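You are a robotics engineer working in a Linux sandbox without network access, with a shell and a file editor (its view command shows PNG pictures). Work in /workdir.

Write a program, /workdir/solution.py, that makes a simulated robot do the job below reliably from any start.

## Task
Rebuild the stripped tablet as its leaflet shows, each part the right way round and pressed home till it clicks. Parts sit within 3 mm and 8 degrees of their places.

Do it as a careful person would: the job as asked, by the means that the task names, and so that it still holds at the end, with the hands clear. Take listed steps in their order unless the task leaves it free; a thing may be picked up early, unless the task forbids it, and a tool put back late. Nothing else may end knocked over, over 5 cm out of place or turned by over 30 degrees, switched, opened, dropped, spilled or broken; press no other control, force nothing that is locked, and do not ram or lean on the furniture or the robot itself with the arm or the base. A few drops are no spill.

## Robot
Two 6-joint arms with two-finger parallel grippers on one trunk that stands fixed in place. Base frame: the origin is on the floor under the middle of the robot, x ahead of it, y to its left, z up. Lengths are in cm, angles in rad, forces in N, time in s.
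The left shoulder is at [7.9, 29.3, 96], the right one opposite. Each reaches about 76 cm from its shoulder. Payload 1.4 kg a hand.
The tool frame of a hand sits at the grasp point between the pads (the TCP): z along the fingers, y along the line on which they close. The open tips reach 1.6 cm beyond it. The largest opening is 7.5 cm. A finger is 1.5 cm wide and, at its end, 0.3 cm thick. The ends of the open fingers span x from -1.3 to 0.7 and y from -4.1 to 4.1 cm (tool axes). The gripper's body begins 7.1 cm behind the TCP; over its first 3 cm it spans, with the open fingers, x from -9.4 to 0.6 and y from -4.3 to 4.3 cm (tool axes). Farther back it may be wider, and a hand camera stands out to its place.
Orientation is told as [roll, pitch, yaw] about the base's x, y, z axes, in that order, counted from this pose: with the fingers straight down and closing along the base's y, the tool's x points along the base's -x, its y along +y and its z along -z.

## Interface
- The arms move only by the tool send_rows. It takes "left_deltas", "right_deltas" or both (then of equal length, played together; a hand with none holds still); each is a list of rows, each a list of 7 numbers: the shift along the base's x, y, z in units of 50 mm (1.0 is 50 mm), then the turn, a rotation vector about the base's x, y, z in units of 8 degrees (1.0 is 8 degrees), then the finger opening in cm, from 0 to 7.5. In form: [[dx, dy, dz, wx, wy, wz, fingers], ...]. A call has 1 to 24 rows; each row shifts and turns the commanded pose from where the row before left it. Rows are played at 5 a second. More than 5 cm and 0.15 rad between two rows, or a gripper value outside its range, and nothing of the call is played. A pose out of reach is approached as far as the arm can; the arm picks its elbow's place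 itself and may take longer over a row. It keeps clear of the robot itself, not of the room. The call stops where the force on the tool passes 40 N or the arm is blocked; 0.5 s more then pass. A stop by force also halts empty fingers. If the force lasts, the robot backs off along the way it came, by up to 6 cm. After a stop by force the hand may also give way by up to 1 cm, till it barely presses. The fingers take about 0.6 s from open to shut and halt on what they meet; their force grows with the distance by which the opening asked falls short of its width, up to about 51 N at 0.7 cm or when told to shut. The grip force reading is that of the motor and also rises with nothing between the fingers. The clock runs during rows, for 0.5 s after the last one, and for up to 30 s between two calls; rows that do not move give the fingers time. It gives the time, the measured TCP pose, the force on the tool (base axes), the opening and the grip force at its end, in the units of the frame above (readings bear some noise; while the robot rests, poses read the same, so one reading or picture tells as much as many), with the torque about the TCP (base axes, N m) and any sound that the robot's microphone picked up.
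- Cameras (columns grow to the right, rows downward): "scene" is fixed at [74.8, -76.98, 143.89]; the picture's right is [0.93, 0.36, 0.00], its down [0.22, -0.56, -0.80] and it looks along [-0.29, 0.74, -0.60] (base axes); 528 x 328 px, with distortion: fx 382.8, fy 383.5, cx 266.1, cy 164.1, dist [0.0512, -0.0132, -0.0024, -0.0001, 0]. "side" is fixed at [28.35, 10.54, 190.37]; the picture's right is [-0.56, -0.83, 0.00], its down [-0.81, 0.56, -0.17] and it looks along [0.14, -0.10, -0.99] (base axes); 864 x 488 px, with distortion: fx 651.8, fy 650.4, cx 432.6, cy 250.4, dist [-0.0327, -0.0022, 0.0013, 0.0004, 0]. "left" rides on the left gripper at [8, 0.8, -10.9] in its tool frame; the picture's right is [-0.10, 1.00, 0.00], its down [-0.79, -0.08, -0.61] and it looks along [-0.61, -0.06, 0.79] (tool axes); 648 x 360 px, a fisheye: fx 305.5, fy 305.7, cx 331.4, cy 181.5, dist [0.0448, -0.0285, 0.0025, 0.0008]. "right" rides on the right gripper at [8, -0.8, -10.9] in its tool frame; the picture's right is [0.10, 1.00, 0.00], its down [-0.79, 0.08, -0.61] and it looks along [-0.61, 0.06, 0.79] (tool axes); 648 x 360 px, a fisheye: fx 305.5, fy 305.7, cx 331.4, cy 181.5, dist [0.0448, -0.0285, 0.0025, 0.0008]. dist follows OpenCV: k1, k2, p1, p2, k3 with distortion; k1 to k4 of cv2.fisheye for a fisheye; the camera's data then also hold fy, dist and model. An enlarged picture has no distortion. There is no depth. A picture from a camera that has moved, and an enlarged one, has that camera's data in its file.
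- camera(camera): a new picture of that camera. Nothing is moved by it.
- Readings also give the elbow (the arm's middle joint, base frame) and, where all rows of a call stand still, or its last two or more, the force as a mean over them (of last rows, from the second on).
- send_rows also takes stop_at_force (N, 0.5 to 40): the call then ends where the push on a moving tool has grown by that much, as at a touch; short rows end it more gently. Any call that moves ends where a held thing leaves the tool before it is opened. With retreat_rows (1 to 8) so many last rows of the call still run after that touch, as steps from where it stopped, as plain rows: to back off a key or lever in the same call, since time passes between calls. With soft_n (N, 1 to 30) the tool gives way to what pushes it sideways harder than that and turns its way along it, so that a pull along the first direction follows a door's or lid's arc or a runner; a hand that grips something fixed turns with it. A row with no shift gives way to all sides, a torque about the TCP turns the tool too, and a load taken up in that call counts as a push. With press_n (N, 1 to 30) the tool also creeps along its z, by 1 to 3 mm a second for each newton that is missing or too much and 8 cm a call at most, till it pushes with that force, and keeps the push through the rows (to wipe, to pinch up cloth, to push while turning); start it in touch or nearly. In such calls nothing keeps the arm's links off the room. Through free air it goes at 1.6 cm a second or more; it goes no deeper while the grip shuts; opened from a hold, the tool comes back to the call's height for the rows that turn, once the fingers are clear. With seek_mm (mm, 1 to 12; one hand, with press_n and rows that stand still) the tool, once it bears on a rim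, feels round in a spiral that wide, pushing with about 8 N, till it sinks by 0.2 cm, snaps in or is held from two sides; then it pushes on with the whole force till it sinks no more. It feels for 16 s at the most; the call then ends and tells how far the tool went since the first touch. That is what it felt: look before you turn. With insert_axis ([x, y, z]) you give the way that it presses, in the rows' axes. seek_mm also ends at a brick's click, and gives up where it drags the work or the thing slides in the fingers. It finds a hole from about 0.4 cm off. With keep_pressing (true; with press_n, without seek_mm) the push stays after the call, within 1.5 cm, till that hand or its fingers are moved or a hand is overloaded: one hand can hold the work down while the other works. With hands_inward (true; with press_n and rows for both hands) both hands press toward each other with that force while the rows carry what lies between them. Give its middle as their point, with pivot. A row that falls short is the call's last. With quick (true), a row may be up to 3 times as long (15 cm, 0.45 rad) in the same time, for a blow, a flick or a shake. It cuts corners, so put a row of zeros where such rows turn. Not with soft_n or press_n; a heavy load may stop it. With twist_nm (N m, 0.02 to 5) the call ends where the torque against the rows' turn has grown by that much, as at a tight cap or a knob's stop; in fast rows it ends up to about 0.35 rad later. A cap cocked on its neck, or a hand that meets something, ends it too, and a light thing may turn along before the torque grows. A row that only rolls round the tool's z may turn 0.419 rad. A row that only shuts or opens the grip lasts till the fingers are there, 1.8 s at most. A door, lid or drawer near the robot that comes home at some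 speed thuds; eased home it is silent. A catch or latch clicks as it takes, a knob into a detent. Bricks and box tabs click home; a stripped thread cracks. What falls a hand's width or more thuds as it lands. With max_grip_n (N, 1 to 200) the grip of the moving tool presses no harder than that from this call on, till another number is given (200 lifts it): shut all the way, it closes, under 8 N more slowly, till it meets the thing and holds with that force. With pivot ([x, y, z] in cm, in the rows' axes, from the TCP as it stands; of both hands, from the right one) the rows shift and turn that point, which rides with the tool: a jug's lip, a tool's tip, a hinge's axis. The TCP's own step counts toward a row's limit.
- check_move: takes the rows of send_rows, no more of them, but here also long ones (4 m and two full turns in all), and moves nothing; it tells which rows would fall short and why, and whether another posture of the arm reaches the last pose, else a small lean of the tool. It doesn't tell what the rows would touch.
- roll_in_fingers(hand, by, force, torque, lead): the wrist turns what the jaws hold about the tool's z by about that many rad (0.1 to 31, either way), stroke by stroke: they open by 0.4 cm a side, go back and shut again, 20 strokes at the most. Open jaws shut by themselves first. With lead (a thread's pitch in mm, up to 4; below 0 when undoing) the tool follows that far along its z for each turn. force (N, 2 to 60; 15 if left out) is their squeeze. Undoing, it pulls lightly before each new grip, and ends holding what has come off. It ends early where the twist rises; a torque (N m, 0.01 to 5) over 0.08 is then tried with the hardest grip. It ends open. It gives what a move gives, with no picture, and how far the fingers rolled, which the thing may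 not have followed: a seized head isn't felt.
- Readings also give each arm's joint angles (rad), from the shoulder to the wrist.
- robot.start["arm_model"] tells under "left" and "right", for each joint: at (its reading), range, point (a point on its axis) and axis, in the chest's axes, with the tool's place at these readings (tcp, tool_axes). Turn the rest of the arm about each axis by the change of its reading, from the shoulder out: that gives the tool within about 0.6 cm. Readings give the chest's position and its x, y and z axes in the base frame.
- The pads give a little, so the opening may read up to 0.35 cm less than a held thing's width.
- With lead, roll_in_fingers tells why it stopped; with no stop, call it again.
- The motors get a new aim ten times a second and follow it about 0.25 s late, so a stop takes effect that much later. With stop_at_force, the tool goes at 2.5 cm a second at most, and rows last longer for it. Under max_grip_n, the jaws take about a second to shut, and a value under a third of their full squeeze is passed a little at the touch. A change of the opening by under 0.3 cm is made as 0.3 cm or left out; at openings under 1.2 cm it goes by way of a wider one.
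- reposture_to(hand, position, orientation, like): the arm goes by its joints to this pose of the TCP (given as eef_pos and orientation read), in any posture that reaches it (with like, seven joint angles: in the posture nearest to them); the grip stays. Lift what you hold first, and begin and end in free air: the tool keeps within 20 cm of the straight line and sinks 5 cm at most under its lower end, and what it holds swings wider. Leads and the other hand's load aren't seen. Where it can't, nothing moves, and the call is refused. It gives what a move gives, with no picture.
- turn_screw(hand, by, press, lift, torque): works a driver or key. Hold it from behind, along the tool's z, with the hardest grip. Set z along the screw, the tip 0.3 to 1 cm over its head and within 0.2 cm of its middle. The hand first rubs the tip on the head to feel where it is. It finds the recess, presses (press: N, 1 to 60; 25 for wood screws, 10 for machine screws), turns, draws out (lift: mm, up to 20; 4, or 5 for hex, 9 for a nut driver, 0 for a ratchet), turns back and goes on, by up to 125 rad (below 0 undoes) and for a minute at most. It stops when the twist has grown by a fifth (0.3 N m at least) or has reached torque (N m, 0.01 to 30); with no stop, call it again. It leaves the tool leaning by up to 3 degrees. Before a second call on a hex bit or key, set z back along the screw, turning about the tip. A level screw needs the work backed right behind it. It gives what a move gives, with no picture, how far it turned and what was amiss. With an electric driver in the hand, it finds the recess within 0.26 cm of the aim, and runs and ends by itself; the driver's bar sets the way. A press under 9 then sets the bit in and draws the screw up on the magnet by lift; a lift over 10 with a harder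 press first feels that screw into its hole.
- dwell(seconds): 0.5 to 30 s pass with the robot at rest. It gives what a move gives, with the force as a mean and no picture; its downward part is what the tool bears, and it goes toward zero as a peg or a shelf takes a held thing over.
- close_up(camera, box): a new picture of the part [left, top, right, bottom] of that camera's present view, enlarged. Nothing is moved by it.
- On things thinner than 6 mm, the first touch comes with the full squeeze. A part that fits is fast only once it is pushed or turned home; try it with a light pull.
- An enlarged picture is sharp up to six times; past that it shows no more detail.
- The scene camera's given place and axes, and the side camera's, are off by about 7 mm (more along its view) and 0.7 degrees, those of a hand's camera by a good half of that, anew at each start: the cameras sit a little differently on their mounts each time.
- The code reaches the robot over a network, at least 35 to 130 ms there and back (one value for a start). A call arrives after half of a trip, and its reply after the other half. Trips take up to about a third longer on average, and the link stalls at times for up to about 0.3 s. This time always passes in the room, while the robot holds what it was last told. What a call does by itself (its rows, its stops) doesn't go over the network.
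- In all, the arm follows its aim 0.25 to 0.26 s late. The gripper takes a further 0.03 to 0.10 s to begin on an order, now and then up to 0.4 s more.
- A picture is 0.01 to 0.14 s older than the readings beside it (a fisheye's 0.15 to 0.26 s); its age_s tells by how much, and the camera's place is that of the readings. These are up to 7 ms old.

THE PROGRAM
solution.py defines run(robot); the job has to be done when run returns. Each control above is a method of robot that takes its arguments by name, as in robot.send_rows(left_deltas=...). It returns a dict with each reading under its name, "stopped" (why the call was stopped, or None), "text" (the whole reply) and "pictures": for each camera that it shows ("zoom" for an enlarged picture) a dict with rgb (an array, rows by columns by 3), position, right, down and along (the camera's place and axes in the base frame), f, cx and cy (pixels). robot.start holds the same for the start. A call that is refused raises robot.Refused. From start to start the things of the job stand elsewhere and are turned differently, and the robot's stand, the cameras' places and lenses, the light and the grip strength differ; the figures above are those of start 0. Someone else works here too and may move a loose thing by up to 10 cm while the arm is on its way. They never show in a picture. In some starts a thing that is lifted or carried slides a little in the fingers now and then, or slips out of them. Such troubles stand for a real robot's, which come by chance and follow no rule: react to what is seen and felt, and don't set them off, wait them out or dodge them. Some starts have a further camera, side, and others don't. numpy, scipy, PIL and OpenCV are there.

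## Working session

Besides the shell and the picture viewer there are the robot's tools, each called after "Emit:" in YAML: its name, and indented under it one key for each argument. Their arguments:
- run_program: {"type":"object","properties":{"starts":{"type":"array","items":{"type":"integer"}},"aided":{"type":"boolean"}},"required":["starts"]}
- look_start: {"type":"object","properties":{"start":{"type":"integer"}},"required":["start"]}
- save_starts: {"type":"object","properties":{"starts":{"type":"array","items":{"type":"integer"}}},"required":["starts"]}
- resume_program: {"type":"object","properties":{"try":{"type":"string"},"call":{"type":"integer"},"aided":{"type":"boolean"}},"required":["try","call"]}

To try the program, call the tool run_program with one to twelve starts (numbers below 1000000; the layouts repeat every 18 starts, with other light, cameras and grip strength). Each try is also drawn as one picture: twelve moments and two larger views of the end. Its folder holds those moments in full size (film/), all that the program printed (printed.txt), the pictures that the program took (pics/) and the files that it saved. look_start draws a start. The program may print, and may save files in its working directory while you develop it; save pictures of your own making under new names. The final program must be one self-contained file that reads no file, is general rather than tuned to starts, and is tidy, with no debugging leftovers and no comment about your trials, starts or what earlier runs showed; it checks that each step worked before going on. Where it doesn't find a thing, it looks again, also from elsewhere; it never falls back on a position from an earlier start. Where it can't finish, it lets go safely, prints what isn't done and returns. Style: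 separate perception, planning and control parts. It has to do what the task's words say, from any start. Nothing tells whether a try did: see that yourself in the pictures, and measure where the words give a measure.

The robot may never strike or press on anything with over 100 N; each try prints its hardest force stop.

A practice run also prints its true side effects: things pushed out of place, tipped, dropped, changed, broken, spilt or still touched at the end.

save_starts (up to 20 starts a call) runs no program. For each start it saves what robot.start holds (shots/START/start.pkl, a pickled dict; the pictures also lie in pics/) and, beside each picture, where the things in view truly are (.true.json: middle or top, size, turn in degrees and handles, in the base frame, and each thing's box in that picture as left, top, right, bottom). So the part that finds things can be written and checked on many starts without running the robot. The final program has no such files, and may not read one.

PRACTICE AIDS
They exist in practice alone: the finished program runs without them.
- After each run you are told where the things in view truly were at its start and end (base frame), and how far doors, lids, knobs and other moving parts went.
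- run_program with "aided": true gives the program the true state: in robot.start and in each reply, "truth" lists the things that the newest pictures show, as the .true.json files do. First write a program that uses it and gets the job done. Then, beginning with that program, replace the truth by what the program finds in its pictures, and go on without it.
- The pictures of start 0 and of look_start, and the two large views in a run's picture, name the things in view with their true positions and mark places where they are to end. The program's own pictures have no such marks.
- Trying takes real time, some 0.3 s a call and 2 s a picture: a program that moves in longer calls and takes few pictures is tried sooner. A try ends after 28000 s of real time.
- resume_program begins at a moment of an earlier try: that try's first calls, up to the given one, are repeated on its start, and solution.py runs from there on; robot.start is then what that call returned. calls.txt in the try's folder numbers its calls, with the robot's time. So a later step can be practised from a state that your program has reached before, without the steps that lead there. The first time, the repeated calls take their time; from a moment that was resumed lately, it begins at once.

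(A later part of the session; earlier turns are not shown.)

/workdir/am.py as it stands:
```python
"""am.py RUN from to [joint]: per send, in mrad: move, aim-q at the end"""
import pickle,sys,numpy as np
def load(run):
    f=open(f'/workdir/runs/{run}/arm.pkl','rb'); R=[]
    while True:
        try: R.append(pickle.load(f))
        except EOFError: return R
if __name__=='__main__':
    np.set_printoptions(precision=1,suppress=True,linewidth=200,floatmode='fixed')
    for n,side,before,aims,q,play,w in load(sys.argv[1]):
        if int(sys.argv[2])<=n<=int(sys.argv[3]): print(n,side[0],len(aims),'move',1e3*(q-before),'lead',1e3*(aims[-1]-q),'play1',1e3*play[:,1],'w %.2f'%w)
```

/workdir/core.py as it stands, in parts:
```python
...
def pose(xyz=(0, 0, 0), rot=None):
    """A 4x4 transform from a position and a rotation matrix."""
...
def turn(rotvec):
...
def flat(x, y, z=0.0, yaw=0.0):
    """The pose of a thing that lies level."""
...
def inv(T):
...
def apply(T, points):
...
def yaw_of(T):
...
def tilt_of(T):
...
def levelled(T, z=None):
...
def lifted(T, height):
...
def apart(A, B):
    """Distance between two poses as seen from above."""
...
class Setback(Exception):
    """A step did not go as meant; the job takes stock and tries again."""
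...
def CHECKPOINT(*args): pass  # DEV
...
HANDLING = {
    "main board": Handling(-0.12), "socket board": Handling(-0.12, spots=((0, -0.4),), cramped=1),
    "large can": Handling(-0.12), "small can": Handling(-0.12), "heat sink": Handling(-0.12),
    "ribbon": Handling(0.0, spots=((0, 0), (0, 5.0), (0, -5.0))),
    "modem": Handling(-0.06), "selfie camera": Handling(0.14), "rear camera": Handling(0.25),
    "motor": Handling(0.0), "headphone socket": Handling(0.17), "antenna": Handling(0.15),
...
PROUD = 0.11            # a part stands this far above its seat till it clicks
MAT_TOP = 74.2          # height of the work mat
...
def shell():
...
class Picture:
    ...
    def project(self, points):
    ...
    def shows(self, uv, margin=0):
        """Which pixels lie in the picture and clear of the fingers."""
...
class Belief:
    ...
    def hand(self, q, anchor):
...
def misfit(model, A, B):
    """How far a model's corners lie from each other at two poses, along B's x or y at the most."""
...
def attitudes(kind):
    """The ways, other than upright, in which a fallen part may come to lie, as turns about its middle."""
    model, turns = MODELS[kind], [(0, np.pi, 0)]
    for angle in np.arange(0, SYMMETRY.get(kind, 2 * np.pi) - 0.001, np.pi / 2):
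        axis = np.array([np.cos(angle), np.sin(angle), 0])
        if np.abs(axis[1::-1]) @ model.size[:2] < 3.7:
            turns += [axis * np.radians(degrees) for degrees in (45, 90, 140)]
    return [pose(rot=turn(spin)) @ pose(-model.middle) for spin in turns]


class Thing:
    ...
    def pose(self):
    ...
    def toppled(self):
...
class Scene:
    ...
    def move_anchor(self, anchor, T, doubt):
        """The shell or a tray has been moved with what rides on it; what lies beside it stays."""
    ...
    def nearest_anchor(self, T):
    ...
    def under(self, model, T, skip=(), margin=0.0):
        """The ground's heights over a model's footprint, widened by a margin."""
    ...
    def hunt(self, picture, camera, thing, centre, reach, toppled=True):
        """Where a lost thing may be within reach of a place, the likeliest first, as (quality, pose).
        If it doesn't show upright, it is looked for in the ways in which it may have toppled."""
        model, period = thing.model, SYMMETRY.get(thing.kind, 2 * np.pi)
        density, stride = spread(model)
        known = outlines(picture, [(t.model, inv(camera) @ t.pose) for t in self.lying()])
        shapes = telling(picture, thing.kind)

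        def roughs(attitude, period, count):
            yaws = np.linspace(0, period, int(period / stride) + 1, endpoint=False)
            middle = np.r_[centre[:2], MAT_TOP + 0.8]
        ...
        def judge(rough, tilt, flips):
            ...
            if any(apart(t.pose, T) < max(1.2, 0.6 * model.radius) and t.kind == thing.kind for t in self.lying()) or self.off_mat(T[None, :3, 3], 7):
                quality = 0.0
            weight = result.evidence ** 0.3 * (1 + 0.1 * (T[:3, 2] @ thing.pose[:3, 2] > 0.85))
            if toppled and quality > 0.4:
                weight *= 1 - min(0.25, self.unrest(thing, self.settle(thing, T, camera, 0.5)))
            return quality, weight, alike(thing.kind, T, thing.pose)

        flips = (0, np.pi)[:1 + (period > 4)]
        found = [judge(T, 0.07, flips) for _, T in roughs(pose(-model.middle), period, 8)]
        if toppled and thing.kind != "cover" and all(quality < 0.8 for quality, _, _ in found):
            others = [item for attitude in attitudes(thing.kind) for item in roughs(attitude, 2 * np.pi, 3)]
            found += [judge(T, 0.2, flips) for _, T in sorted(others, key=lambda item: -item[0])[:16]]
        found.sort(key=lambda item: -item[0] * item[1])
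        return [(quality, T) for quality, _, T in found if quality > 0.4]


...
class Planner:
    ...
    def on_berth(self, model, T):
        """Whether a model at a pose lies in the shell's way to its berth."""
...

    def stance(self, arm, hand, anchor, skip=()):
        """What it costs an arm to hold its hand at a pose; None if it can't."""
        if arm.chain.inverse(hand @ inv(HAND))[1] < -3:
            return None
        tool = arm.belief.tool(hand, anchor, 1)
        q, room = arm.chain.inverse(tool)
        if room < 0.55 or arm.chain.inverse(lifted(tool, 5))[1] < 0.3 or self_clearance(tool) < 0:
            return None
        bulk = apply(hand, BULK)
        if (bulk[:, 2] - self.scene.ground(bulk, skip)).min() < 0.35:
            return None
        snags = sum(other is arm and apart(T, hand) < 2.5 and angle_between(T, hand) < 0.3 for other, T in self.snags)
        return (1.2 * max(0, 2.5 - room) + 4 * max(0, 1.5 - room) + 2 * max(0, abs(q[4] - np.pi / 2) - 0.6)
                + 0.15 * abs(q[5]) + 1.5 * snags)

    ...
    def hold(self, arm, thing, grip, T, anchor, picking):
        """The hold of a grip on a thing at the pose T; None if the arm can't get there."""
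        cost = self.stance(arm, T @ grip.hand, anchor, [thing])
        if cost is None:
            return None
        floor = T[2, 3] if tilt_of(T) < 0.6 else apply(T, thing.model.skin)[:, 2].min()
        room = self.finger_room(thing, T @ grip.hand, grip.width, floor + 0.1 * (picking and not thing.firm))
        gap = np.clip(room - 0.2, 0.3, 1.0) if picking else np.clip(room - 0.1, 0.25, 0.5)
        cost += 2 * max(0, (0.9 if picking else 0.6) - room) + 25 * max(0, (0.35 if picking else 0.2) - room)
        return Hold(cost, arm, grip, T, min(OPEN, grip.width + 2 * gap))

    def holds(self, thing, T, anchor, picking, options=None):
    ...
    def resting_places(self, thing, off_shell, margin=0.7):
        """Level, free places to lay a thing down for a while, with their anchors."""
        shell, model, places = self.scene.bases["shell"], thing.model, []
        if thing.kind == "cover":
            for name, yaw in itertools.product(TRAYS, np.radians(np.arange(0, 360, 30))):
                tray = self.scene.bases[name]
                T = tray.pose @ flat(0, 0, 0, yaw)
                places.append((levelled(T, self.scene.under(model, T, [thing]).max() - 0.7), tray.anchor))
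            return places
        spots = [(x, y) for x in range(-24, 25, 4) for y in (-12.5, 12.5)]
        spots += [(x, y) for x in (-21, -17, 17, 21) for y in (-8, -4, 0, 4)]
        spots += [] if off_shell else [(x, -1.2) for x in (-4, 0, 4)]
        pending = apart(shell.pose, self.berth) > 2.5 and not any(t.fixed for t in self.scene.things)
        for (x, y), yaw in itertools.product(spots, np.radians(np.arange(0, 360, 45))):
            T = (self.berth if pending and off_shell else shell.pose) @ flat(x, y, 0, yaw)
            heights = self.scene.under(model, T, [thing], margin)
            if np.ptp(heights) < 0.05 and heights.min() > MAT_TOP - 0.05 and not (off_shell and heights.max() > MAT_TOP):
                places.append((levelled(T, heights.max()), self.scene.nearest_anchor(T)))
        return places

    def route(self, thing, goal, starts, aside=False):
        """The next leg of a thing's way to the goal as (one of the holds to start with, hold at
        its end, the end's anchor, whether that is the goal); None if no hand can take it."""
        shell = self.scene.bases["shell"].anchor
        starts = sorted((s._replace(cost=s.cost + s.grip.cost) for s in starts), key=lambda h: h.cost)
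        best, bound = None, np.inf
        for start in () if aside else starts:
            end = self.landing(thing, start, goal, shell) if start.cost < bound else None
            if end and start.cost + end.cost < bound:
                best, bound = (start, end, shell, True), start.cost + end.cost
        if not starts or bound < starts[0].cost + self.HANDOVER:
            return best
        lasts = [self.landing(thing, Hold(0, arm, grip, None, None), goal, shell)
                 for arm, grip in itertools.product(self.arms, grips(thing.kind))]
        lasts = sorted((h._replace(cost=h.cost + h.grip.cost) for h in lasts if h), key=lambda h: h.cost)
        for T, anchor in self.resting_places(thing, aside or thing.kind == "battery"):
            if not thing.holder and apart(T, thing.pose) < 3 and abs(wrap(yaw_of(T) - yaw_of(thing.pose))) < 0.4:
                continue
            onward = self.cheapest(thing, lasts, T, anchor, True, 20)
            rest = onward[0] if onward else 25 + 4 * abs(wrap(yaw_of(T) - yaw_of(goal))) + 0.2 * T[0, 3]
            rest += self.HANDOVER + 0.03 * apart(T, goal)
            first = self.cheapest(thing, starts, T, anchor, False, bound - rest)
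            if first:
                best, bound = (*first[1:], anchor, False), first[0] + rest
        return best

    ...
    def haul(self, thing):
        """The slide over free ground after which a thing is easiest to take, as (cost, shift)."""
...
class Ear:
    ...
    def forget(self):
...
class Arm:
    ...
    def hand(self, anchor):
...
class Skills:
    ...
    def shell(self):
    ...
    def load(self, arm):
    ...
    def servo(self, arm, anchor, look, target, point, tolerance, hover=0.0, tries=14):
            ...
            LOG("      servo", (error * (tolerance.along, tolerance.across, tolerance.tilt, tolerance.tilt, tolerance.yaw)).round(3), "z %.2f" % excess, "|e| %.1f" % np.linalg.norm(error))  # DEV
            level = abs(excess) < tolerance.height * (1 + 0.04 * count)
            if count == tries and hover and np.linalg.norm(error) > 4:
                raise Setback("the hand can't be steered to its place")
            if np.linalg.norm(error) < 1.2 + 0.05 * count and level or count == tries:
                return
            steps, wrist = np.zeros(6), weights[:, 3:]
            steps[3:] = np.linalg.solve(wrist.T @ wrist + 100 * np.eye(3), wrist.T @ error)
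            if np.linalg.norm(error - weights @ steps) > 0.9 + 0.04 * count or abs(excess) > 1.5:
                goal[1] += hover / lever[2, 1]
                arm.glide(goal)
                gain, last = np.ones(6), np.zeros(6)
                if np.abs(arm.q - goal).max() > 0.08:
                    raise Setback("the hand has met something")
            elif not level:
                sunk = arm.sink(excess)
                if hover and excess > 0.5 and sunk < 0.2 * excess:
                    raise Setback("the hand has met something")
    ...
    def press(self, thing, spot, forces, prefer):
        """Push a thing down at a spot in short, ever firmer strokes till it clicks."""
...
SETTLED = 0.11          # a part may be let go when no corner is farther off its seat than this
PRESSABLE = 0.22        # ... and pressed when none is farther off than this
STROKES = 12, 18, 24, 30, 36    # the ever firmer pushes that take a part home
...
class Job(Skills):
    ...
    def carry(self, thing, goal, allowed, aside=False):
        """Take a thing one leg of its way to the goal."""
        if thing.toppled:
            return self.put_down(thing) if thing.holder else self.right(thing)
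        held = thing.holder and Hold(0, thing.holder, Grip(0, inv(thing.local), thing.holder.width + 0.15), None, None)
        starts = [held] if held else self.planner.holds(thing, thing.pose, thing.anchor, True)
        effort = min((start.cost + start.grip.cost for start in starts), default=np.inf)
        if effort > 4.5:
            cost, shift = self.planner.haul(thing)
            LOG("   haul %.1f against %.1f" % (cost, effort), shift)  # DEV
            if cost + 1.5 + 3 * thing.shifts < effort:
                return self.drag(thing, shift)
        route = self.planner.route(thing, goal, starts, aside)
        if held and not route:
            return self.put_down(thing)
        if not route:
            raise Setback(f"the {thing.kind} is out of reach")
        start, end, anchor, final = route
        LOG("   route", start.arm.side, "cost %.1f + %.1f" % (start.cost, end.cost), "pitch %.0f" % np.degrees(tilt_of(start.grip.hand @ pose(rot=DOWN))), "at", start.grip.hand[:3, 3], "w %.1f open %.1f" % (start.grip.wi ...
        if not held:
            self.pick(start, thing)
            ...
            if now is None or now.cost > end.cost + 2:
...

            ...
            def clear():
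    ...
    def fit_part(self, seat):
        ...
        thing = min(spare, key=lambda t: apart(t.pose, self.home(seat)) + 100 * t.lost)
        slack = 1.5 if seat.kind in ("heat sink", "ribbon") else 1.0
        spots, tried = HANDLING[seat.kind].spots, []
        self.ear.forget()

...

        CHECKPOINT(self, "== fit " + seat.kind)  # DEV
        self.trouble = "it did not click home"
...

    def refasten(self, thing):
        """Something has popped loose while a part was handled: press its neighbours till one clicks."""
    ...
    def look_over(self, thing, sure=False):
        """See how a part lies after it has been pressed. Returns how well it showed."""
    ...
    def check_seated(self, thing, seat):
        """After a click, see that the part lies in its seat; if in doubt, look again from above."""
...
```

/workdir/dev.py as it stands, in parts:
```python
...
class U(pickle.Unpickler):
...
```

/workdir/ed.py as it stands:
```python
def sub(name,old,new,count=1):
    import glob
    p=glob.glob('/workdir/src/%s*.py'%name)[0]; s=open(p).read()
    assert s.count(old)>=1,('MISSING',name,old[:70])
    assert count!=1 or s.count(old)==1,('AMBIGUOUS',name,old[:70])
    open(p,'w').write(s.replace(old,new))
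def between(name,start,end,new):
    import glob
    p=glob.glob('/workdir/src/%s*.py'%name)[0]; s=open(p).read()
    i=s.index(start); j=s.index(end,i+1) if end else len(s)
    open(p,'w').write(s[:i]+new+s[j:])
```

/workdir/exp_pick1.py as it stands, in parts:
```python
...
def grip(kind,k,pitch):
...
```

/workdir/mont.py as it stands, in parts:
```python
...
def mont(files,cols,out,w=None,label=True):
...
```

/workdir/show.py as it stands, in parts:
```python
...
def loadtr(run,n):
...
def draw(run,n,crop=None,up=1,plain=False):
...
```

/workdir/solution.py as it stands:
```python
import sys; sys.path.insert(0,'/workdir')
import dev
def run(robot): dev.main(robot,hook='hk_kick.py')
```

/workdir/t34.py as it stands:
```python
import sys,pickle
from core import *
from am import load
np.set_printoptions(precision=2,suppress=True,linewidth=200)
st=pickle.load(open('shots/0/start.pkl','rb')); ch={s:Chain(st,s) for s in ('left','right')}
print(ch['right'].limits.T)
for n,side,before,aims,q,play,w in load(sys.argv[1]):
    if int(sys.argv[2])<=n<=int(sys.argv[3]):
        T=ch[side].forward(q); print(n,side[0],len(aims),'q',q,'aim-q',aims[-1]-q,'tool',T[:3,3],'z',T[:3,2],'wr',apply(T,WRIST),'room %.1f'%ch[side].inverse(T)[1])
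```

```bash
cd /workdir && python t34.py 032_start46 416 440 | cut -c1-100,150-190; cat t48.py | head -30; python t48.py 032 2>&1 | tail -12
```

```text
[[-2.58 -1.54  0.24 -1.54  0.03 -2.06]
 [ 3.02  2.06  3.05  1.54  3.11  2.06]]
416 r 1 q [-0.    0.2   2.48  0.49  1.21 -1.82] aim-q [-0.   -0.01  0.   -0.   -0.   -0.  ] tool [ 3.38 -30.08  95.31] room 2.4
418 r 24 q [ 0.75  1.17  0.74  0.99  1.27 -0.86] aim-q [ 0.01  0.04 -0.03  0.02  0.02  0.02] tool [4  6.22 96.8 ] room 1.6
420 r 4 q [ 0.75  1.19  0.77  0.93  1.27 -0.85] aim-q [-0.    0.03 -0.01 -0.01 -0.02  0.01] tool [44 6.24 94.69] room 1.8
422 r 4 q [ 0.75  1.19  0.75  0.94  1.26 -0.86] aim-q [-0.    0.    0.    0.01  0.01  0.01] tool [45 6.4  95.26] room 1.7
424 r 3 q [ 0.75  1.21  0.73  0.94  1.26 -0.86] aim-q [-0.    0.02 -0.01  0.01 -0.   -0.  ] tool [45 6.46 94.67] room 1.6
425 r 1 q [ 0.75  1.21  0.74  0.94  1.26 -0.86] aim-q [-0.   -0.   -0.01  0.    0.   -0.  ] tool [45 6.47 94.72] room 1.6
427 r 3 q [ 0.75  1.21  0.69  0.96  1.26 -0.86] aim-q [-0.   -0.03  0.02 -0.    0.   -0.  ] tool [45 6.68 95.85] room 1.3
428 r 1 q [ 0.75  1.21  0.69  0.96  1.26 -0.86] aim-q [-0.   -0.   -0.01  0.   -0.   -0.  ] tool [45 6.68 95.82] room 1.3
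430 r 5 q [ 0.75  1.23  0.69  0.96  1.26 -0.86] aim-q [-0.    0.03 -0.02  0.01 -0.   -0.  ] tool [45 6.67 94.84] room 1.3
431 r 3 q [ 0.75  1.23  0.69  0.96  1.26 -0.86] aim-q [-0.    0.03 -0.01  0.   -0.   -0.  ] tool [45 6.67 94.66] room 1.3
432 r 1 q [ 0.75  1.23  0.7   0.96  1.26 -0.86] aim-q [-0.    0.   -0.01  0.    0.   -0.  ] tool [45 6.65 94.7 ] room 1.3
434 r 3 q [ 0.75  1.23  0.67  0.97  1.26 -0.86] aim-q [-0.   -0.03  0.01  0.   -0.   -0.  ] tool [45 6.8  95.48] room 1.2
435 r 1 q [ 0.75  1.23  0.67  0.97  1.26 -0.86] aim-q [-0.   -0.   -0.01  0.   -0.   -0.  ] tool [45 6.81 95.44] room 1.2
437 r 4 q [ 0.75  1.26  0.63  0.97  1.26 -0.86] aim-q [-0.    0.02  0.02  0.    0.   -0.  ] tool [46 7.01 95.26] room 1.0
438 r 1 q [ 0.75  1.26  0.62  0.97  1.26 -0.86] aim-q [-0. -0.  0. -0. -0. -0.] tool [46.11  9.82 78 room 0.9
440 r 4 q [ 0.75  1.29  0.59  0.98  1.26 -0.86] aim-q [-0.    0.02  0.01  0.   -0.   -0.  ] tool [46 7.17 94.8 ] room 0.8
import glob,re,sys,collections,pickle,numpy as np
from core import *
from am import load
st=pickle.load(open('shots/0/start.pkl','rb')); ch={s:Chain(st,s) for s in ('left','right')}
rows=[]
for pat in sys.argv[1:]:
  for d in sorted(glob.glob(f'runs/{pat}*')):
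    M=load(d[5:]); ns=np.array([m[0] for m in M]); cnt=0; final=False; land=0
    for l in open(d+'/log.txt'):
        if ' route ' in l: final='final' in l; cnt=0; land=0
        if '== fit' in l: kind=re.search(r'== fit (.*?) pics',l)[1]
        if 'closed w' in l: cnt=0
        if ' servo ' in l: cnt+=1
        if ' landed ' in l: land+=1; n=int(l.split()[0])
        if (' lies ' in l or 'SETBACK' in l) and final and land:
            m=M[np.searchsorted(ns,n)-1]; q=m[4]; rows.append((q[2],ch[m[1]].inverse(ch[m[1]].forward(q))[1],cnt,land,abs(q[4]-1.57),d[-2:],n)); land=0
a=np.array([r[:5] for r in rows])
for lo,hi in ((0,.6),(.6,.75),(.75,.9),(.9,1.1),(1.1,1.4),(1.4,1.8),(1.8,2.2),(2.2,3.2)):
    b=a[(a[:,0]>=lo)&(a[:,0]<hi)]
    if len(b): print('elbow %.2f-%.2f n=%d room %.1f servo mean %.1f med %.0f max %d land %.1f'%(lo,hi,len(b),np.median(b[:,1]),b[:,2].mean(),np.median(b[:,2]),b[:,2].max(),b[:,3].mean()))
print([(r[5],r[6],round(r[0],2),r[2]) for r in [(float(r[0]),)+r[1:] for r in rows] if r[2]>13])
elbow 0.00-0.60 n=2 room 0.2 servo mean 11.5 med 12 max 14 land 2.0
elbow 0.60-0.75 n=10 room 1.6 servo mean 9.2 med 8 max 18 land 2.0
elbow 0.75-0.90 n=35 room 2.2 servo mean 5.4 med 4 max 23 land 1.2
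elbow 0.90-1.10 n=63 room 3.6 servo mean 4.0 med 4 max 8 land 1.4
elbow 1.10-1.40 n=45 room 6.2 servo mean 4.2 med 4 max 8 land 1.3
elbow 1.40-1.80 n=49 room 9.0 servo mean 3.8 med 4 max 7 land 1.1
elbow 1.80-2.20 n=12 room 10.0 servo mean 4.2 med 4 max 6 land 1.0
elbow 2.20-3.20 n=1 room 8.3 servo mean 4.0 med 4 max 4 land 1.0
[('46', 320, 0.81, 23), ('46', 455, 0.42, 14), ('57', 171, 0.62, 15), ('57', 355, 0.73, 14), ('57', 829, 0.75, 18), ('71', 716, 0.74, 15)]
```

```bash
cd /workdir && cat > e31.py <<'E'
from ed import *
sub('25','''        found = [judge(T, 0.07, flips) for _, T in roughs(pose(-model.middle), period, 8)]
''','''        level = [T for _, T in roughs(pose(-model.middle), period, 8)]
        found = [judge(T, 0.07, flips) for T in level]
        doubtful = [T for T, (quality, _, _) in zip(level, found) if 0 < quality < 0.75 and model.radius > 2]
        for T, lean in itertools.product(doubtful[:2], ((0.3, 0, 0), (-0.3, 0, 0), (0, 0.3, 0), (0, -0.3, 0))):
            found.append(judge(T @ pose(rot=turn(lean)), 0.12, flips))
''')
sub('25','''        If it doesn't show upright, it is looked for in the ways in which it may have toppled."""''',
'''        If it doesn't show level, it is looked for leaning and in the ways in which it may have toppled."""''')
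E
python e31.py; python build.py; cat > t52.py <<'E'
import dev,core,time,re,sys,glob,multiprocessing as mp
from dev import *
from show import loadtr
class S: pass
SPY[0]=S(); cv2.setNumThreads(1)
P=np.array([59.5,-19.5,75.4])
def one(c):
    run,k=c
    cks=sorted(int(f.split('/')[-1][:-4]) for f in glob.glob(run+'/ck/*.pkl'))
    J,n,N0=U(open(f'{run}/ck/{cks[0] if k<80 else cks[-1]}.pkl','rb')).load(); p,d,fits=loadtr(run,k); sg=[f for f in fits if f[0]=='sight' and f[3]>.55]
    uv=p.project(apply(inv(p.told),P))
    if not p.shows(uv,20) or not any(f[0].startswith('hunt') for f in fits): return
    th=[t for t in J.scene.things if t.kind=='battery' and not t.fixed][-1]; th.lost=True
    cam=p.told
    if d['side']:
        arm=next(a for a in J.arms if a.side==d['side'])
        cam=J.scene.bases[sg[-1][1][0][0]].pose@inv(sg[-1][1][0][1]) if sg else arm.belief.hand(d['q'],J.scene.nearest_anchor(pose(P)))@arm.mount
    t0=time.time(); f=J.scene.hunt(p,cam,th,P,10.,bool(d['side'])); dt=time.time()-t0
    return '%s:%d %s d %.0f %.0fs '%(run[-2:],k,d['side'],np.linalg.norm(cam[:3,3]-P),dt)+' '.join('%.2f/%.0f/%.0f@%s'%(q,np.degrees(tilt_of(T)),np.degrees(yaw_of(T)),T[:3,3].round(1)) for q,T in f[:2])
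C=[(r,int(f[-8:-4])) for r in ('runs/032_start48','runs/032_start66') for f in sorted(glob.glob(r+'/tr/*.pkl'))]
C=[c for c in C if c[1]<70 or c[1]>320]
for r in mp.Pool(2).map(one,C,4):
    if r: print(r)
E
python t52.py
```

```text
48:8 None d 87 2s 0.51/17/-55@[ 61.  -19.9  75.4]
48:12 None d 131 1s 0.46/4/135@[ 61.4 -22.9  75.7] 0.45/12/138@[ 61.3 -22.3  76.1]
48:13 None d 131 1s 0.56/4/-50@[ 62.1 -22.   75.3] 0.54/4/-50@[ 62.1 -22.   75.3]
48:14 None d 131 1s 0.43/17/-50@[ 61.7 -22.6  75.5]
48:15 None d 131 1s 
48:30 left d 45 2s 0.59/8/-55@[ 60.8 -18.9  75.3]
48:36 None d 87 2s 0.46/8/-58@[ 61.  -19.9  75.4]
48:37 None d 87 2s 0.50/17/-55@[ 61.  -19.9  75.4]
48:41 None d 131 1s 0.46/4/135@[ 61.4 -22.9  75.7] 0.45/14/-41@[ 61.4 -22.3  76.1]
48:42 None d 131 1s 0.59/3/-50@[ 62.1 -22.   75.3] 0.57/4/-50@[ 62.1 -22.   75.3]
48:43 None d 131 1s 0.47/17/-50@[ 61.7 -22.6  75.5]
48:44 None d 131 1s 
48:49 left d 43 2s 0.60/9/-57@[ 61.1 -19.1  75.1] 0.44/17/-54@[ 60.8 -18.9  75.5]
48:357 right d 33 2s 
48:364 None d 87 2s 0.77/9/-84@[ 62.  -17.7  75.4] 0.67/10/-82@[ 61.5 -18.7  76.3]
48:365 None d 87 2s 0.94/9/-83@[ 62.  -17.7  75.4] 0.92/9/-83@[ 62.  -17.7  75.4]
48:366 None d 87 2s 0.92/9/-84@[ 62.  -17.7  75.4] 0.91/9/-84@[ 62.  -17.6  75.4]
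48:369 None d 131 1s 0.62/10/-83@[ 62.5 -20.   75.5] 0.62/10/-83@[ 62.5 -19.9  75.5]
48:370 None d 131 1s 0.62/4/-81@[ 62.7 -19.6  75.3] 0.62/4/-81@[ 62.7 -19.6  75.3]
48:371 None d 131 1s 0.59/4/-81@[ 62.7 -19.7  75.3] 0.56/4/-82@[ 62.7 -19.7  75.3]
48:372 right d 20 3s 0.46/16/-81@[ 62.8 -20.6  75.1] 0.46/16/-81@[ 62.8 -20.6  75.1]
48:374 right d 33 2s 0.51/2/-77@[ 62.7 -20.2  75.4] 0.50/2/-77@[ 62.8 -20.2  75.4]
48:379 right d 25 3s 0.43/16/-84@[ 62.7 -20.5  75.2] 0.41/16/-83@[ 62.7 -20.6  75.2]
48:380 right d 21 3s 0.45/16/-79@[ 62.7 -20.7  75.2] 0.40/16/-82@[ 62.6 -20.5  75.2]
48:384 right d 27 2s 
48:388 right d 35 2s 0.47/15/-82@[ 61.7 -20.7  75.4] 0.47/15/-82@[ 61.7 -20.7  75.4]
48:391 right d 32 2s 0.41/15/-80@[ 61.7 -20.9  75.4] 0.40/15/-80@[ 61.7 -20.8  75.3]
48:392 right d 21 3s 0.44/16/-82@[ 62.7 -20.5  75.2] 0.44/16/-82@[ 62.7 -20.5  75.2]
66:6 None d 81 1s 0.80/13/-57@[ 61.6 -20.   75.4] 0.76/12/-58@[ 61.6 -20.   75.3]
66:7 None d 81 1s 0.68/14/-56@[ 61.6 -20.   75.4] 0.66/14/-56@[ 61.6 -20.   75.4]
66:8 None d 81 1s 0.74/14/-56@[ 61.6 -20.   75.4] 0.73/14/-56@[ 61.6 -20.   75.4]
66:25 left d 44 2s 0.57/8/-55@[ 61.7 -20.3  75.2] 0.44/6/-48@[ 61.2 -20.1  75.4]
66:32 None d 81 1s 0.79/14/-56@[ 61.6 -20.   75.4] 0.79/13/-57@[ 61.6 -20.   75.4]
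66:33 None d 81 1s 0.74/14/-56@[ 61.6 -20.   75.4] 0.73/14/-56@[ 61.6 -20.   75.4]
66:39 left d 42 2s 
66:51 right d 38 2s 
66:54 right d 17 3s 0.46/166/-77@[ 61.7 -19.9  75.9]
66:57 right d 26 2s 
66:62 right d 30 2s 0.44/19/122@[ 61.  -20.2  75.6]
66:369 left d 42 2s 
66:378 None d 81 1s 0.80/12/-71@[ 61.9 -19.   75.4] 0.78/13/-70@[ 62.  -19.   75.4]
66:379 None d 81 1s 0.77/12/-70@[ 62.  -19.   75.4] 0.75/11/-71@[ 62.1 -19.5  76.1]
66:380 right d 21 3s 
66:385 left d 42 2s 
66:396 right d 25 2s 0.40/5/112@[ 62.3 -18.6  75.3] 0.41/3/-67@[ 62.5 -18.4  75.4]
66:400 right d 35 2s 0.49/17/-71@[ 61.5 -19.   75.3]
66:403 right d 26 2s 
66:408 right d 30 2s 0.52/17/-71@[ 61.5 -19.   75.3]
66:411 right d 38 2s 0.59/7/-75@[ 62.3 -19.   75.4] 0.45/2/-69@[ 62.6 -18.8  75.4]
```

```bash
cd /workdir && python - <<'E'
from show import *
ims=[draw('runs/032_start48',n,None,1,False) for n in (372,380,392)]+[draw('runs/032_start66',n,None,1,False) for n in (54,57,380)]
mont(ims,3,'v/a.png',500)
E
```

```text
(no output)
```

View /workdir/v/a.png

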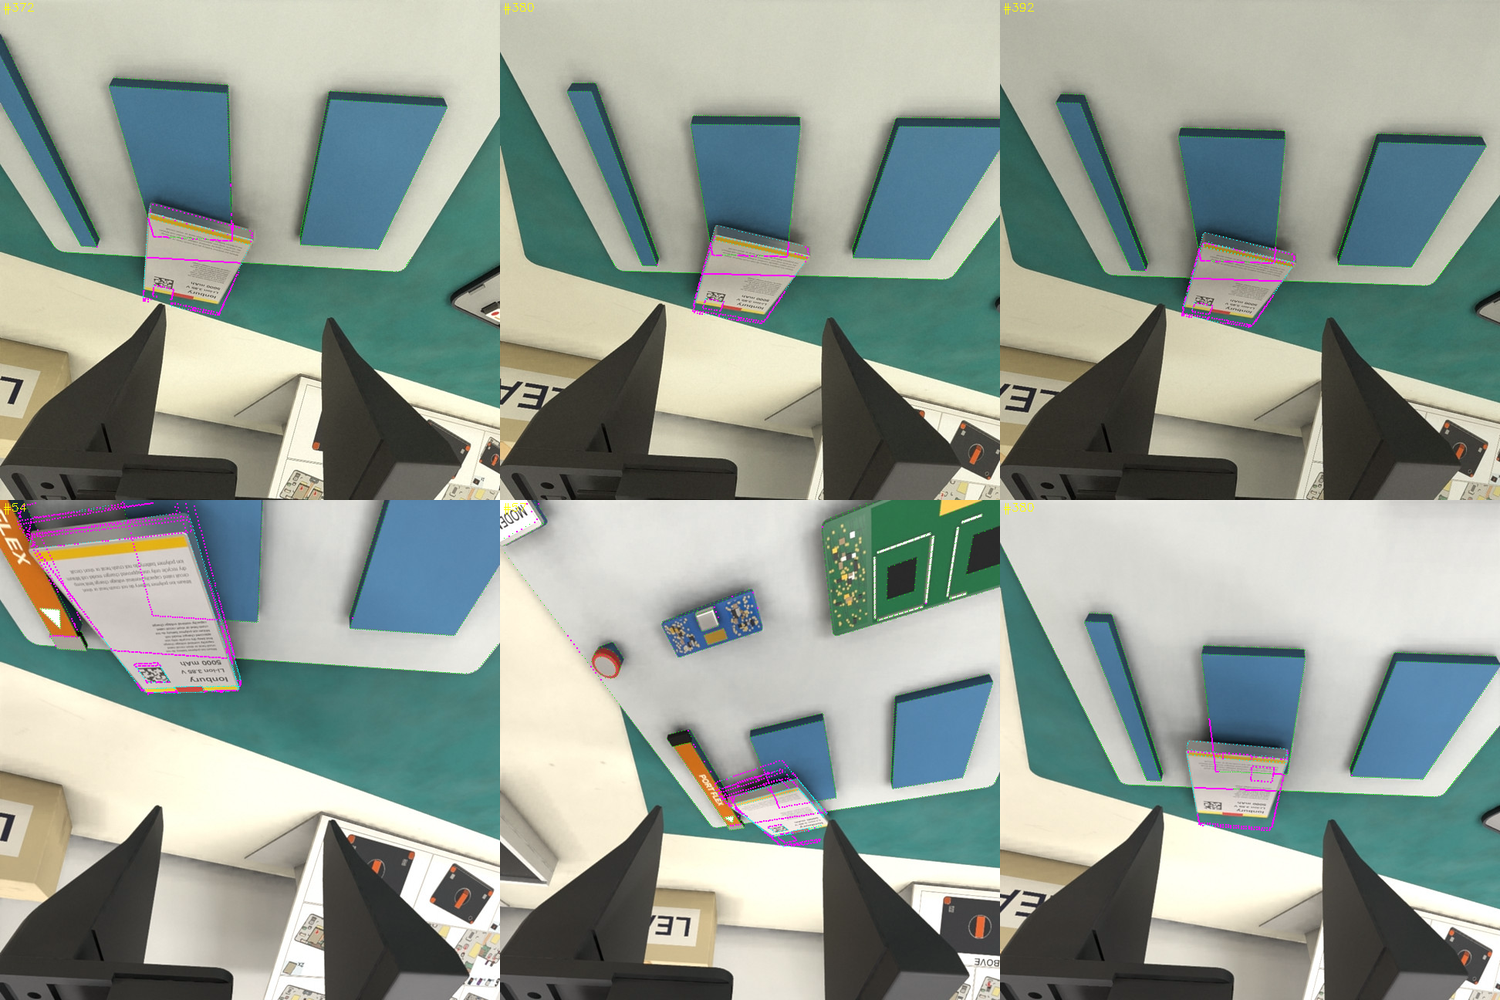

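```bash
cd /workdir && cat > e32.py <<'E'
from ed import *
between('25','        level = [T for _, T in roughs(','        found.sort(key=lambda item: -item[0] * item[1])','''        found = [judge(T, 0.07, flips) for _, T in roughs(pose(-model.middle), period, 8)]
        if thing.kind != "cover" and all(quality < 0.8 for quality, _, _ in found):
            others = [item for attitude in attitudes(thing.kind) if toppled or tilt_of(attitude) < 0.6
                      for item in roughs(attitude, 2 * np.pi, 3)]
            found += [judge(T, 0.2, flips) for _, T in sorted(others, key=lambda item: -item[0])[:16 if toppled else 6]]
''')
sub('25','''        if np.abs(axis[1::-1]) @ model.size[:2] < 3.7:
            turns += [axis * np.radians(degrees) for degrees in (45, 90, 140)]
''','''        narrow = np.abs(axis[1::-1]) @ model.size[:2] < 3.7
        turns += [axis * np.radians(degrees) for degrees in ((45, 90, 140) if narrow else (12,))]
''')
sub('25','"""The ways, other than upright, in which a fallen part may come to lie, as turns about its middle."""','"""The ways, other than level and upright, in which a part may come to lie, as turns about its middle."""')
E
python e32.py; python build.py; python t52.py | cut -c1-110
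```

```text
48:8 None d 87 5s 0.85/13/-56@[ 61.4 -19.5  75.1] 0.84/13/-56@[ 61.4 -19.4  75.1]
48:12 None d 131 4s 0.61/13/-54@[ 61.6 -23.1  75.4] 0.61/12/-54@[ 61.6 -23.1  75.4]
48:13 None d 131 4s 0.72/14/-56@[ 61.8 -23.1  75.2] 0.71/14/-56@[ 61.8 -23.1  75.2]
48:14 None d 131 4s 0.52/12/-54@[ 61.9 -23.   75.3] 0.51/12/-54@[ 61.9 -23.   75.3]
48:15 None d 131 4s 0.64/12/-54@[ 61.9 -23.1  75.2] 0.63/12/-54@[ 61.9 -23.   75.3]
48:30 left d 45 6s 0.85/14/-56@[ 61.3 -19.5  75.2] 0.84/14/-56@[ 61.3 -19.4  75.2]
48:36 None d 87 4s 0.89/13/-56@[ 61.4 -19.5  75.2] 0.89/13/-56@[ 61.4 -19.5  75.2]
48:37 None d 87 4s 0.84/13/-56@[ 61.4 -19.5  75.1] 0.84/13/-56@[ 61.4 -19.4  75.1]
48:41 None d 131 4s 0.62/12/-54@[ 61.6 -23.1  75.4] 0.60/12/-54@[ 61.6 -23.1  75.4]
48:42 None d 131 4s 0.73/14/-56@[ 61.8 -23.1  75.2] 0.72/14/-56@[ 61.8 -23.1  75.2]
48:43 None d 131 4s 0.51/12/-54@[ 61.9 -23.   75.3] 0.51/12/-54@[ 61.9 -23.   75.3]
48:44 None d 131 4s 0.64/12/-54@[ 61.9 -23.1  75.2] 0.63/12/-54@[ 61.9 -23.   75.3]
48:49 left d 43 5s 0.81/13/-56@[ 61.3 -19.4  75.2] 0.81/13/-56@[ 61.3 -19.4  75.2]
48:357 right d 33 5s 0.42/10/-83@[ 62.2 -20.5  75.1] 0.42/10/-83@[ 62.2 -20.5  75.1]
48:364 None d 87 4s 0.77/9/-84@[ 62.  -17.7  75.4] 0.51/11/-82@[ 62.  -17.4  75.1]
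48:365 None d 87 1s 0.94/9/-83@[ 62.  -17.7  75.4] 0.92/9/-83@[ 62.  -17.7  75.4]
48:366 None d 87 1s 0.92/9/-84@[ 62.  -17.7  75.4] 0.91/9/-84@[ 62.  -17.6  75.4]
48:369 None d 131 4s 0.62/10/-82@[ 62.4 -20.7  75.1] 0.51/9/-84@[ 62.5 -21.3  75.1]
48:370 None d 131 4s 0.74/13/-82@[ 62.6 -19.3  75.5] 0.75/10/-83@[ 62.7 -20.6  75.1]
48:371 None d 131 4s 0.64/14/-83@[ 62.5 -19.1  75.6] 0.59/10/96@[ 62.5 -20.5  75.2]
48:372 right d 20 6s 0.88/10/-83@[ 62.3 -20.6  75. ] 0.88/10/-83@[ 62.3 -20.6  75. ]
48:374 right d 33 6s 0.70/10/-83@[ 62.2 -20.5  75.1] 0.68/9/-83@[ 62.2 -20.5  75.1]
48:379 right d 25 6s 0.52/11/97@[ 62.3 -20.6  74.9] 0.50/11/-83@[ 62.2 -20.6  75. ]
48:380 right d 21 6s 0.79/10/-83@[ 62.3 -20.6  75. ] 0.77/10/-83@[ 62.3 -20.6  75. ]
48:384 right d 27 6s 0.70/9/-81@[ 62.3 -20.6  75. ] 0.47/12/-80@[ 62.  -20.7  75.1]
48:388 right d 35 6s 0.92/9/-83@[ 62.4 -20.6  74.9] 0.91/9/-83@[ 62.4 -20.6  74.9]
48:391 right d 32 6s 0.85/10/-83@[ 62.3 -20.6  75. ] 0.85/10/-83@[ 62.3 -20.6  75. ]
48:392 right d 21 6s 0.80/10/-83@[ 62.3 -20.6  75. ] 0.80/10/-83@[ 62.3 -20.6  75. ]
66:6 None d 81 4s 0.80/14/-56@[ 61.6 -19.9  75.3] 0.80/14/-56@[ 61.6 -19.9  75.2]
66:7 None d 81 4s 0.68/14/-56@[ 61.6 -19.9  75.2] 0.66/14/-56@[ 61.6 -19.9  75.2]
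66:8 None d 81 4s 0.75/14/-56@[ 61.6 -19.9  75.2] 0.74/14/-56@[ 61.6 -19.9  75.2]
66:25 left d 44 6s 0.83/14/-56@[ 61.7 -20.3  75.3] 0.65/13/-58@[ 61.5 -20.   75.3]
66:32 None d 81 4s 0.80/14/-56@[ 61.6 -19.9  75.2] 0.79/14/-56@[ 61.6 -19.9  75.2]
66:33 None d 81 4s 0.75/14/-56@[ 61.6 -19.9  75.2] 0.71/14/-56@[ 61.6 -19.9  75.2]
66:39 left d 42 5s 0.63/13/-58@[ 61.6 -20.   75.3] 0.60/13/-58@[ 61.6 -20.1  75.2]
66:51 right d 38 6s 0.47/14/-56@[ 61.5 -20.   75.3] 0.47/14/-56@[ 61.4 -19.9  75.3]
66:54 right d 17 6s 0.81/14/-56@[ 61.6 -20.   75.3] 0.81/14/-56@[ 61.6 -20.   75.3]
66:57 right d 26 6s 0.80/14/-56@[ 61.6 -20.   75.3] 0.80/14/-56@[ 61.6 -20.   75.2]
66:62 right d 30 6s 0.78/14/-56@[ 61.7 -20.   75.2] 0.77/14/-56@[ 61.6 -20.   75.2]
66:369 left d 42 5s 0.58/12/-70@[ 62.1 -19.1  75.1] 0.57/12/-69@[ 62.1 -19.1  75.1]
66:378 None d 81 4s 0.80/11/-71@[ 61.9 -18.7  75.1] 0.80/11/-72@[ 61.9 -18.7  75.1]
66:379 None d 81 4s 0.80/11/-71@[ 61.9 -18.7  75.1] 0.80/11/-72@[ 61.9 -18.8  75.1]
66:380 right d 21 6s 0.85/12/-71@[ 62.  -18.8  75. ] 0.85/12/-71@[ 62.  -18.8  75. ]
66:385 left d 42 5s 0.77/12/-69@[ 62.  -18.9  75.2] 0.76/12/-69@[ 62.  -18.9  75.2]
66:396 right d 25 6s 0.79/12/-71@[ 62.1 -18.8  75. ] 0.79/12/-71@[ 62.1 -18.8  75. ]
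66:400 right d 35 5s 0.89/12/-71@[ 62.1 -18.8  74.9] 0.88/11/-71@[ 62.1 -18.8  74.9]
66:403 right d 26 6s 0.79/12/-71@[ 62.2 -18.8  74.9] 0.78/12/-71@[ 62.2 -18.8  74.9]
66:408 right d 30 6s 0.89/12/-71@[ 62.1 -18.8  75. ] 0.89/12/-71@[ 62.1 -18.8  75. ]
66:411 right d 38 5s 0.66/12/-71@[ 62.  -18.7  75. ] 0.64/12/-71@[ 62.  -18.7  75. ]
```

```bash
cd /workdir && python lg.py 032_start57 0 104 | awk '!s[$0]++'; ls runs/032_start57/ck | head -3; cat > t53.py <<'E'
import dev,core
from dev import *
class S: pass
SPY[0]=S()
J,n,N0=U(open('runs/032_start57/ck/121.pkl','rb')).load()
J.shell.pose=J.scene.mat
for t in J.scene.things:
    if t.kind in('battery','shell','large tray','small tray','cover'): print(t.kind,t.pose[:3,3],'%.0f %.0f'%(np.degrees(yaw_of(t.pose)),np.degrees(tilt_of(t.pose))),t.firm,t.anchor is J.shell)
b=[t for t in J.scene.things if t.kind=='battery'][1]
for b in [t for t in J.scene.things if t.kind=='battery']:
    st=J.planner.holds(b,b.pose,b.anchor,True); print(len(st),min(h.cost for h in st),[ (inv(J.scene.mat)@T)[:2,3].round() for T,a in J.planner.resting_places(b,True)][:20], J.planner.berth[:3,3])
E
python t53.py
```

```text
39 mount left [0.133 -0.129 -0.34]
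51 mount right [-0.001 -0.089 0.096]
55 found battery 0.81 [41.655 -1.925 74.683] yaw 21 tilt 0
58 found battery 0.85 [37.086 -13.854 74.445] yaw 111 tilt 4
58 CHECKPOINT 58 surveyed pics 36 real 178s cpu 30s
58 == clear battery [41.655 -1.925 74.683]
58 route left cost 0.3 + 0.3 pitch 0 at [0. 0.5 0.24] w 5.6 open 6.6 7.5 [-20. 8.043 -0.35 -0. -0. -1.571] tilt 0.00
   servo x8 e 1.3
83 closed w 5.56 tips at [-0.007 0.888 -0.084]
92 STOPPED send_rows stopped in row 5 (left hand): the held thing left the tool; the commanded pose is now the measured one
94 SETBACK stopped in row 5 (left hand): the held thing left the tool; the commanded pose is now the measured one
96 SETBACK the battery is not in the fingers
103 found battery 0.81 [57.748 17.702 74.15] yaw -180 tilt 0
103 == clear battery [37.086 -13.854 74.445]
103 SETBACK the battery is out of reach
103 shell at [0. 0. 0. 0. 0. 0.]
103 slide shell right spot [0. -3. 0.02] shift [-4.457 -0.031 0.] pitch 10
1006.pkl
1061.pkl
1137.pkl
shell [49.064 -2.091 74.55 ] -90 0 True True
large tray [ 46.534 -32.025  74.65 ] -86 0 True False
small tray [40.073 25.461 74.65 ] -91 0 True False
cover [64.843 38.692 74.2  ] -79 0 False True
battery [61.991 16.652 74.15 ] 177 0 False True
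battery [ 39.524 -13.645  74.445] 108 4 False TrueTraceback (most recent call last):
  File "/workdir/t53.py", line 11, in <module>
    st=J.planner.holds(b,b.pose,b.anchor,True); print(len(st),min(h.cost for h in st),[ (inv(J.scene.mat)@T)[:2,3].round() for T,a in J.planner.resting_places(b,True)][:20], J.planner.berth[:3,3])
                                                              ~~~^^^^^^^^^^^^^^^^^^^^
ValueError: min() iterable argument is empty
```

```bash
cd /workdir && cat > t53.py <<'E'
import dev,core
from dev import *
class S: pass
SPY[0]=S()
J,n,N0=U(open('runs/032_start57/ck/121.pkl','rb')).load()
J.scene.move_anchor(J.shell,J.scene.mat,0)
for b in [t for t in J.scene.things if t.kind=='battery'][1:]:
    print(b.pose[:3,3])
    st=J.planner.holds(b,b.pose,b.anchor,True); print(len(st),sorted(round(h.cost+h.grip.cost,1) for h in st)[:5],len(J.planner.resting_places(b,True)), J.planner.berth[:3,3], J.planner.haul(b))
    print(J.planner.route(b,J.shell.pose@flat(0,-1.2),st,True) is None)
    print([ (inv(J.planner.berth)@T)[:2,3].round() for T,a in J.planner.resting_places(b,True)])
E
python t53.py
```

```text
[ 37.086 -13.854  74.445]
82 [np.float64(0.0), np.float64(0.1), np.float64(0.4), np.float64(0.6), np.float64(0.6)] 0 [44.606 -2.122 74.55 ] (inf, None)
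True
[]
```

```bash
cd /workdir && cat > e33.py <<'E'
from ed import *
between('35','        spots = [(x, y) for x in range(-24, 25, 4)','    def route(','''        near = [(x, y) for x in range(-24, 25, 4) for y in (-12.5, 12.5)]
        near += [(x, y) for x in (-21, -17, 17, 21) for y in (-8, -4, 0, 4)]
        near += [] if off_shell else [(x, -1.2) for x in (-4, 0, 4)]
        anywhere = list(itertools.product(range(-39, 40, 3), range(-15, 22, 3)))
        pending = apart(shell.pose, self.berth) > 2.5 and not any(t.fixed for t in self.scene.things)
        for spots, on_mat in ((near, off_shell), (anywhere, True)):
            for (x, y), yaw in itertools.product(spots, np.radians(np.arange(0, 360, 45))):
                T = (self.berth if pending and off_shell else shell.pose) @ flat(x, y, 0, yaw)
                heights = self.scene.under(model, T, [thing], margin)
                if np.ptp(heights) > 0.05 or heights.min() < MAT_TOP - 0.05:
                    continue
                if not on_mat or heights.max() <= MAT_TOP and not (pending and self.on_berth(model, T)):
                    places.append((levelled(T, heights.max()), self.scene.nearest_anchor(T)))
            if len(places) > 10:
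                break
        return places

''')
sub('35','''    def stance(self, arm, hand, anchor, skip=()):
        """What it costs an arm to hold its hand at a pose; None if it can't."""''','''    def stance(self, arm, hand, anchor, skip=(), care=1.2):
        """What it costs an arm to hold its hand at a pose; None if it can't.
        `care` weighs the sway of an arm that is nearly stretched."""''')
sub('35','return (1.2 * max(0, 2.5 - room)','return (care * max(0, 2.5 - room)')
sub('35','cost = self.stance(arm, T @ grip.hand, anchor, [thing])','cost = self.stance(arm, T @ grip.hand, anchor, [thing], 1.2 if picking else 2.4)')
sub('50','''            if np.linalg.norm(error - weights @ steps) > 0.9 + 0.04 * count or abs(excess) > 1.5:
''','''            strayed = abs(excess) > 1.5 or abs(goal[2] - arm.q[2]) > 0.05
            if np.linalg.norm(error - weights @ steps) > 0.9 + 0.04 * count or strayed:
''')
sub('60','PRESSABLE = 0.22        # ... and pressed when none is farther off than this','PRESSABLE = 0.135       # ... and pressed when none is farther off than this, so that it clears the guide walls')
sub('60','''        if not route:
            raise Setback(f"the {thing.kind} is out of reach")''','''        if not route:
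            thing.lost = True
            raise Setback(f"the {thing.kind} is out of reach")''')
between('60','        slack = 1.5 if seat.kind in','        CHECKPOINT(self, "== fit','''        slack = 1.5 if seat.kind in ("heat sink", "ribbon", "cover") else 1.0
        spots, leniency = HANDLING[seat.kind].spots, 1.0
        tried = []      # for each press since the part was laid down, whether it clicked
        self.ear.forget()

        def step_on():
            nonlocal leniency
            if self.ear.strays and not thing.holder:
                return self.refasten(thing)
            home = self.home(seat)
            off = np.inf if thing.holder or thing.toppled else misfit(thing.model, thing.pose, home) / slack
            if self.ear.latched and off < 0.45:
                return self.check_seated(thing, seat)
            exhausted = len(tried) > len(spots) + any(tried)
            if self.ear.clicks and exhausted and not any(tried[1:]) and off < SETTLED:
                self.refasten(thing)    # it clicked before and goes no deeper, so it was another part that popped
                return self.check_seated(thing, seat)
            if exhausted or off > (SETTLED if tried else PRESSABLE * leniency):
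                leniency = min(leniency + 0.2 * (off < 0.5 and not tried), 1.8)
                tried.clear()
                self.ear.latched = False
                return self.carry(thing, lifted(home, PROUD), SETTLED * slack)
            thing.firm, clicks = True, self.ear.clicks
            self.worker = self.press(thing, spots[len(tried) % len(spots)], STROKES, self.worker)
            tried.append(self.ear.clicks > clicks)
            if not self.ear.latched:
                self.look_over(thing)

''')
E
python e33.py; python build.py; sed -i 's/^    print(\[ (inv.*$//' t53.py; time python t53.py
```

```text
[ 37.086 -13.854  74.445]
82 [np.float64(0.0), np.float64(0.1), np.float64(0.4), np.float64(0.6), np.float64(0.6)] 54 [44.606 -2.122 74.55 ] (inf, None)
False
real	0m4.502s
user	0m4.621s
sys	0m0.040s
```

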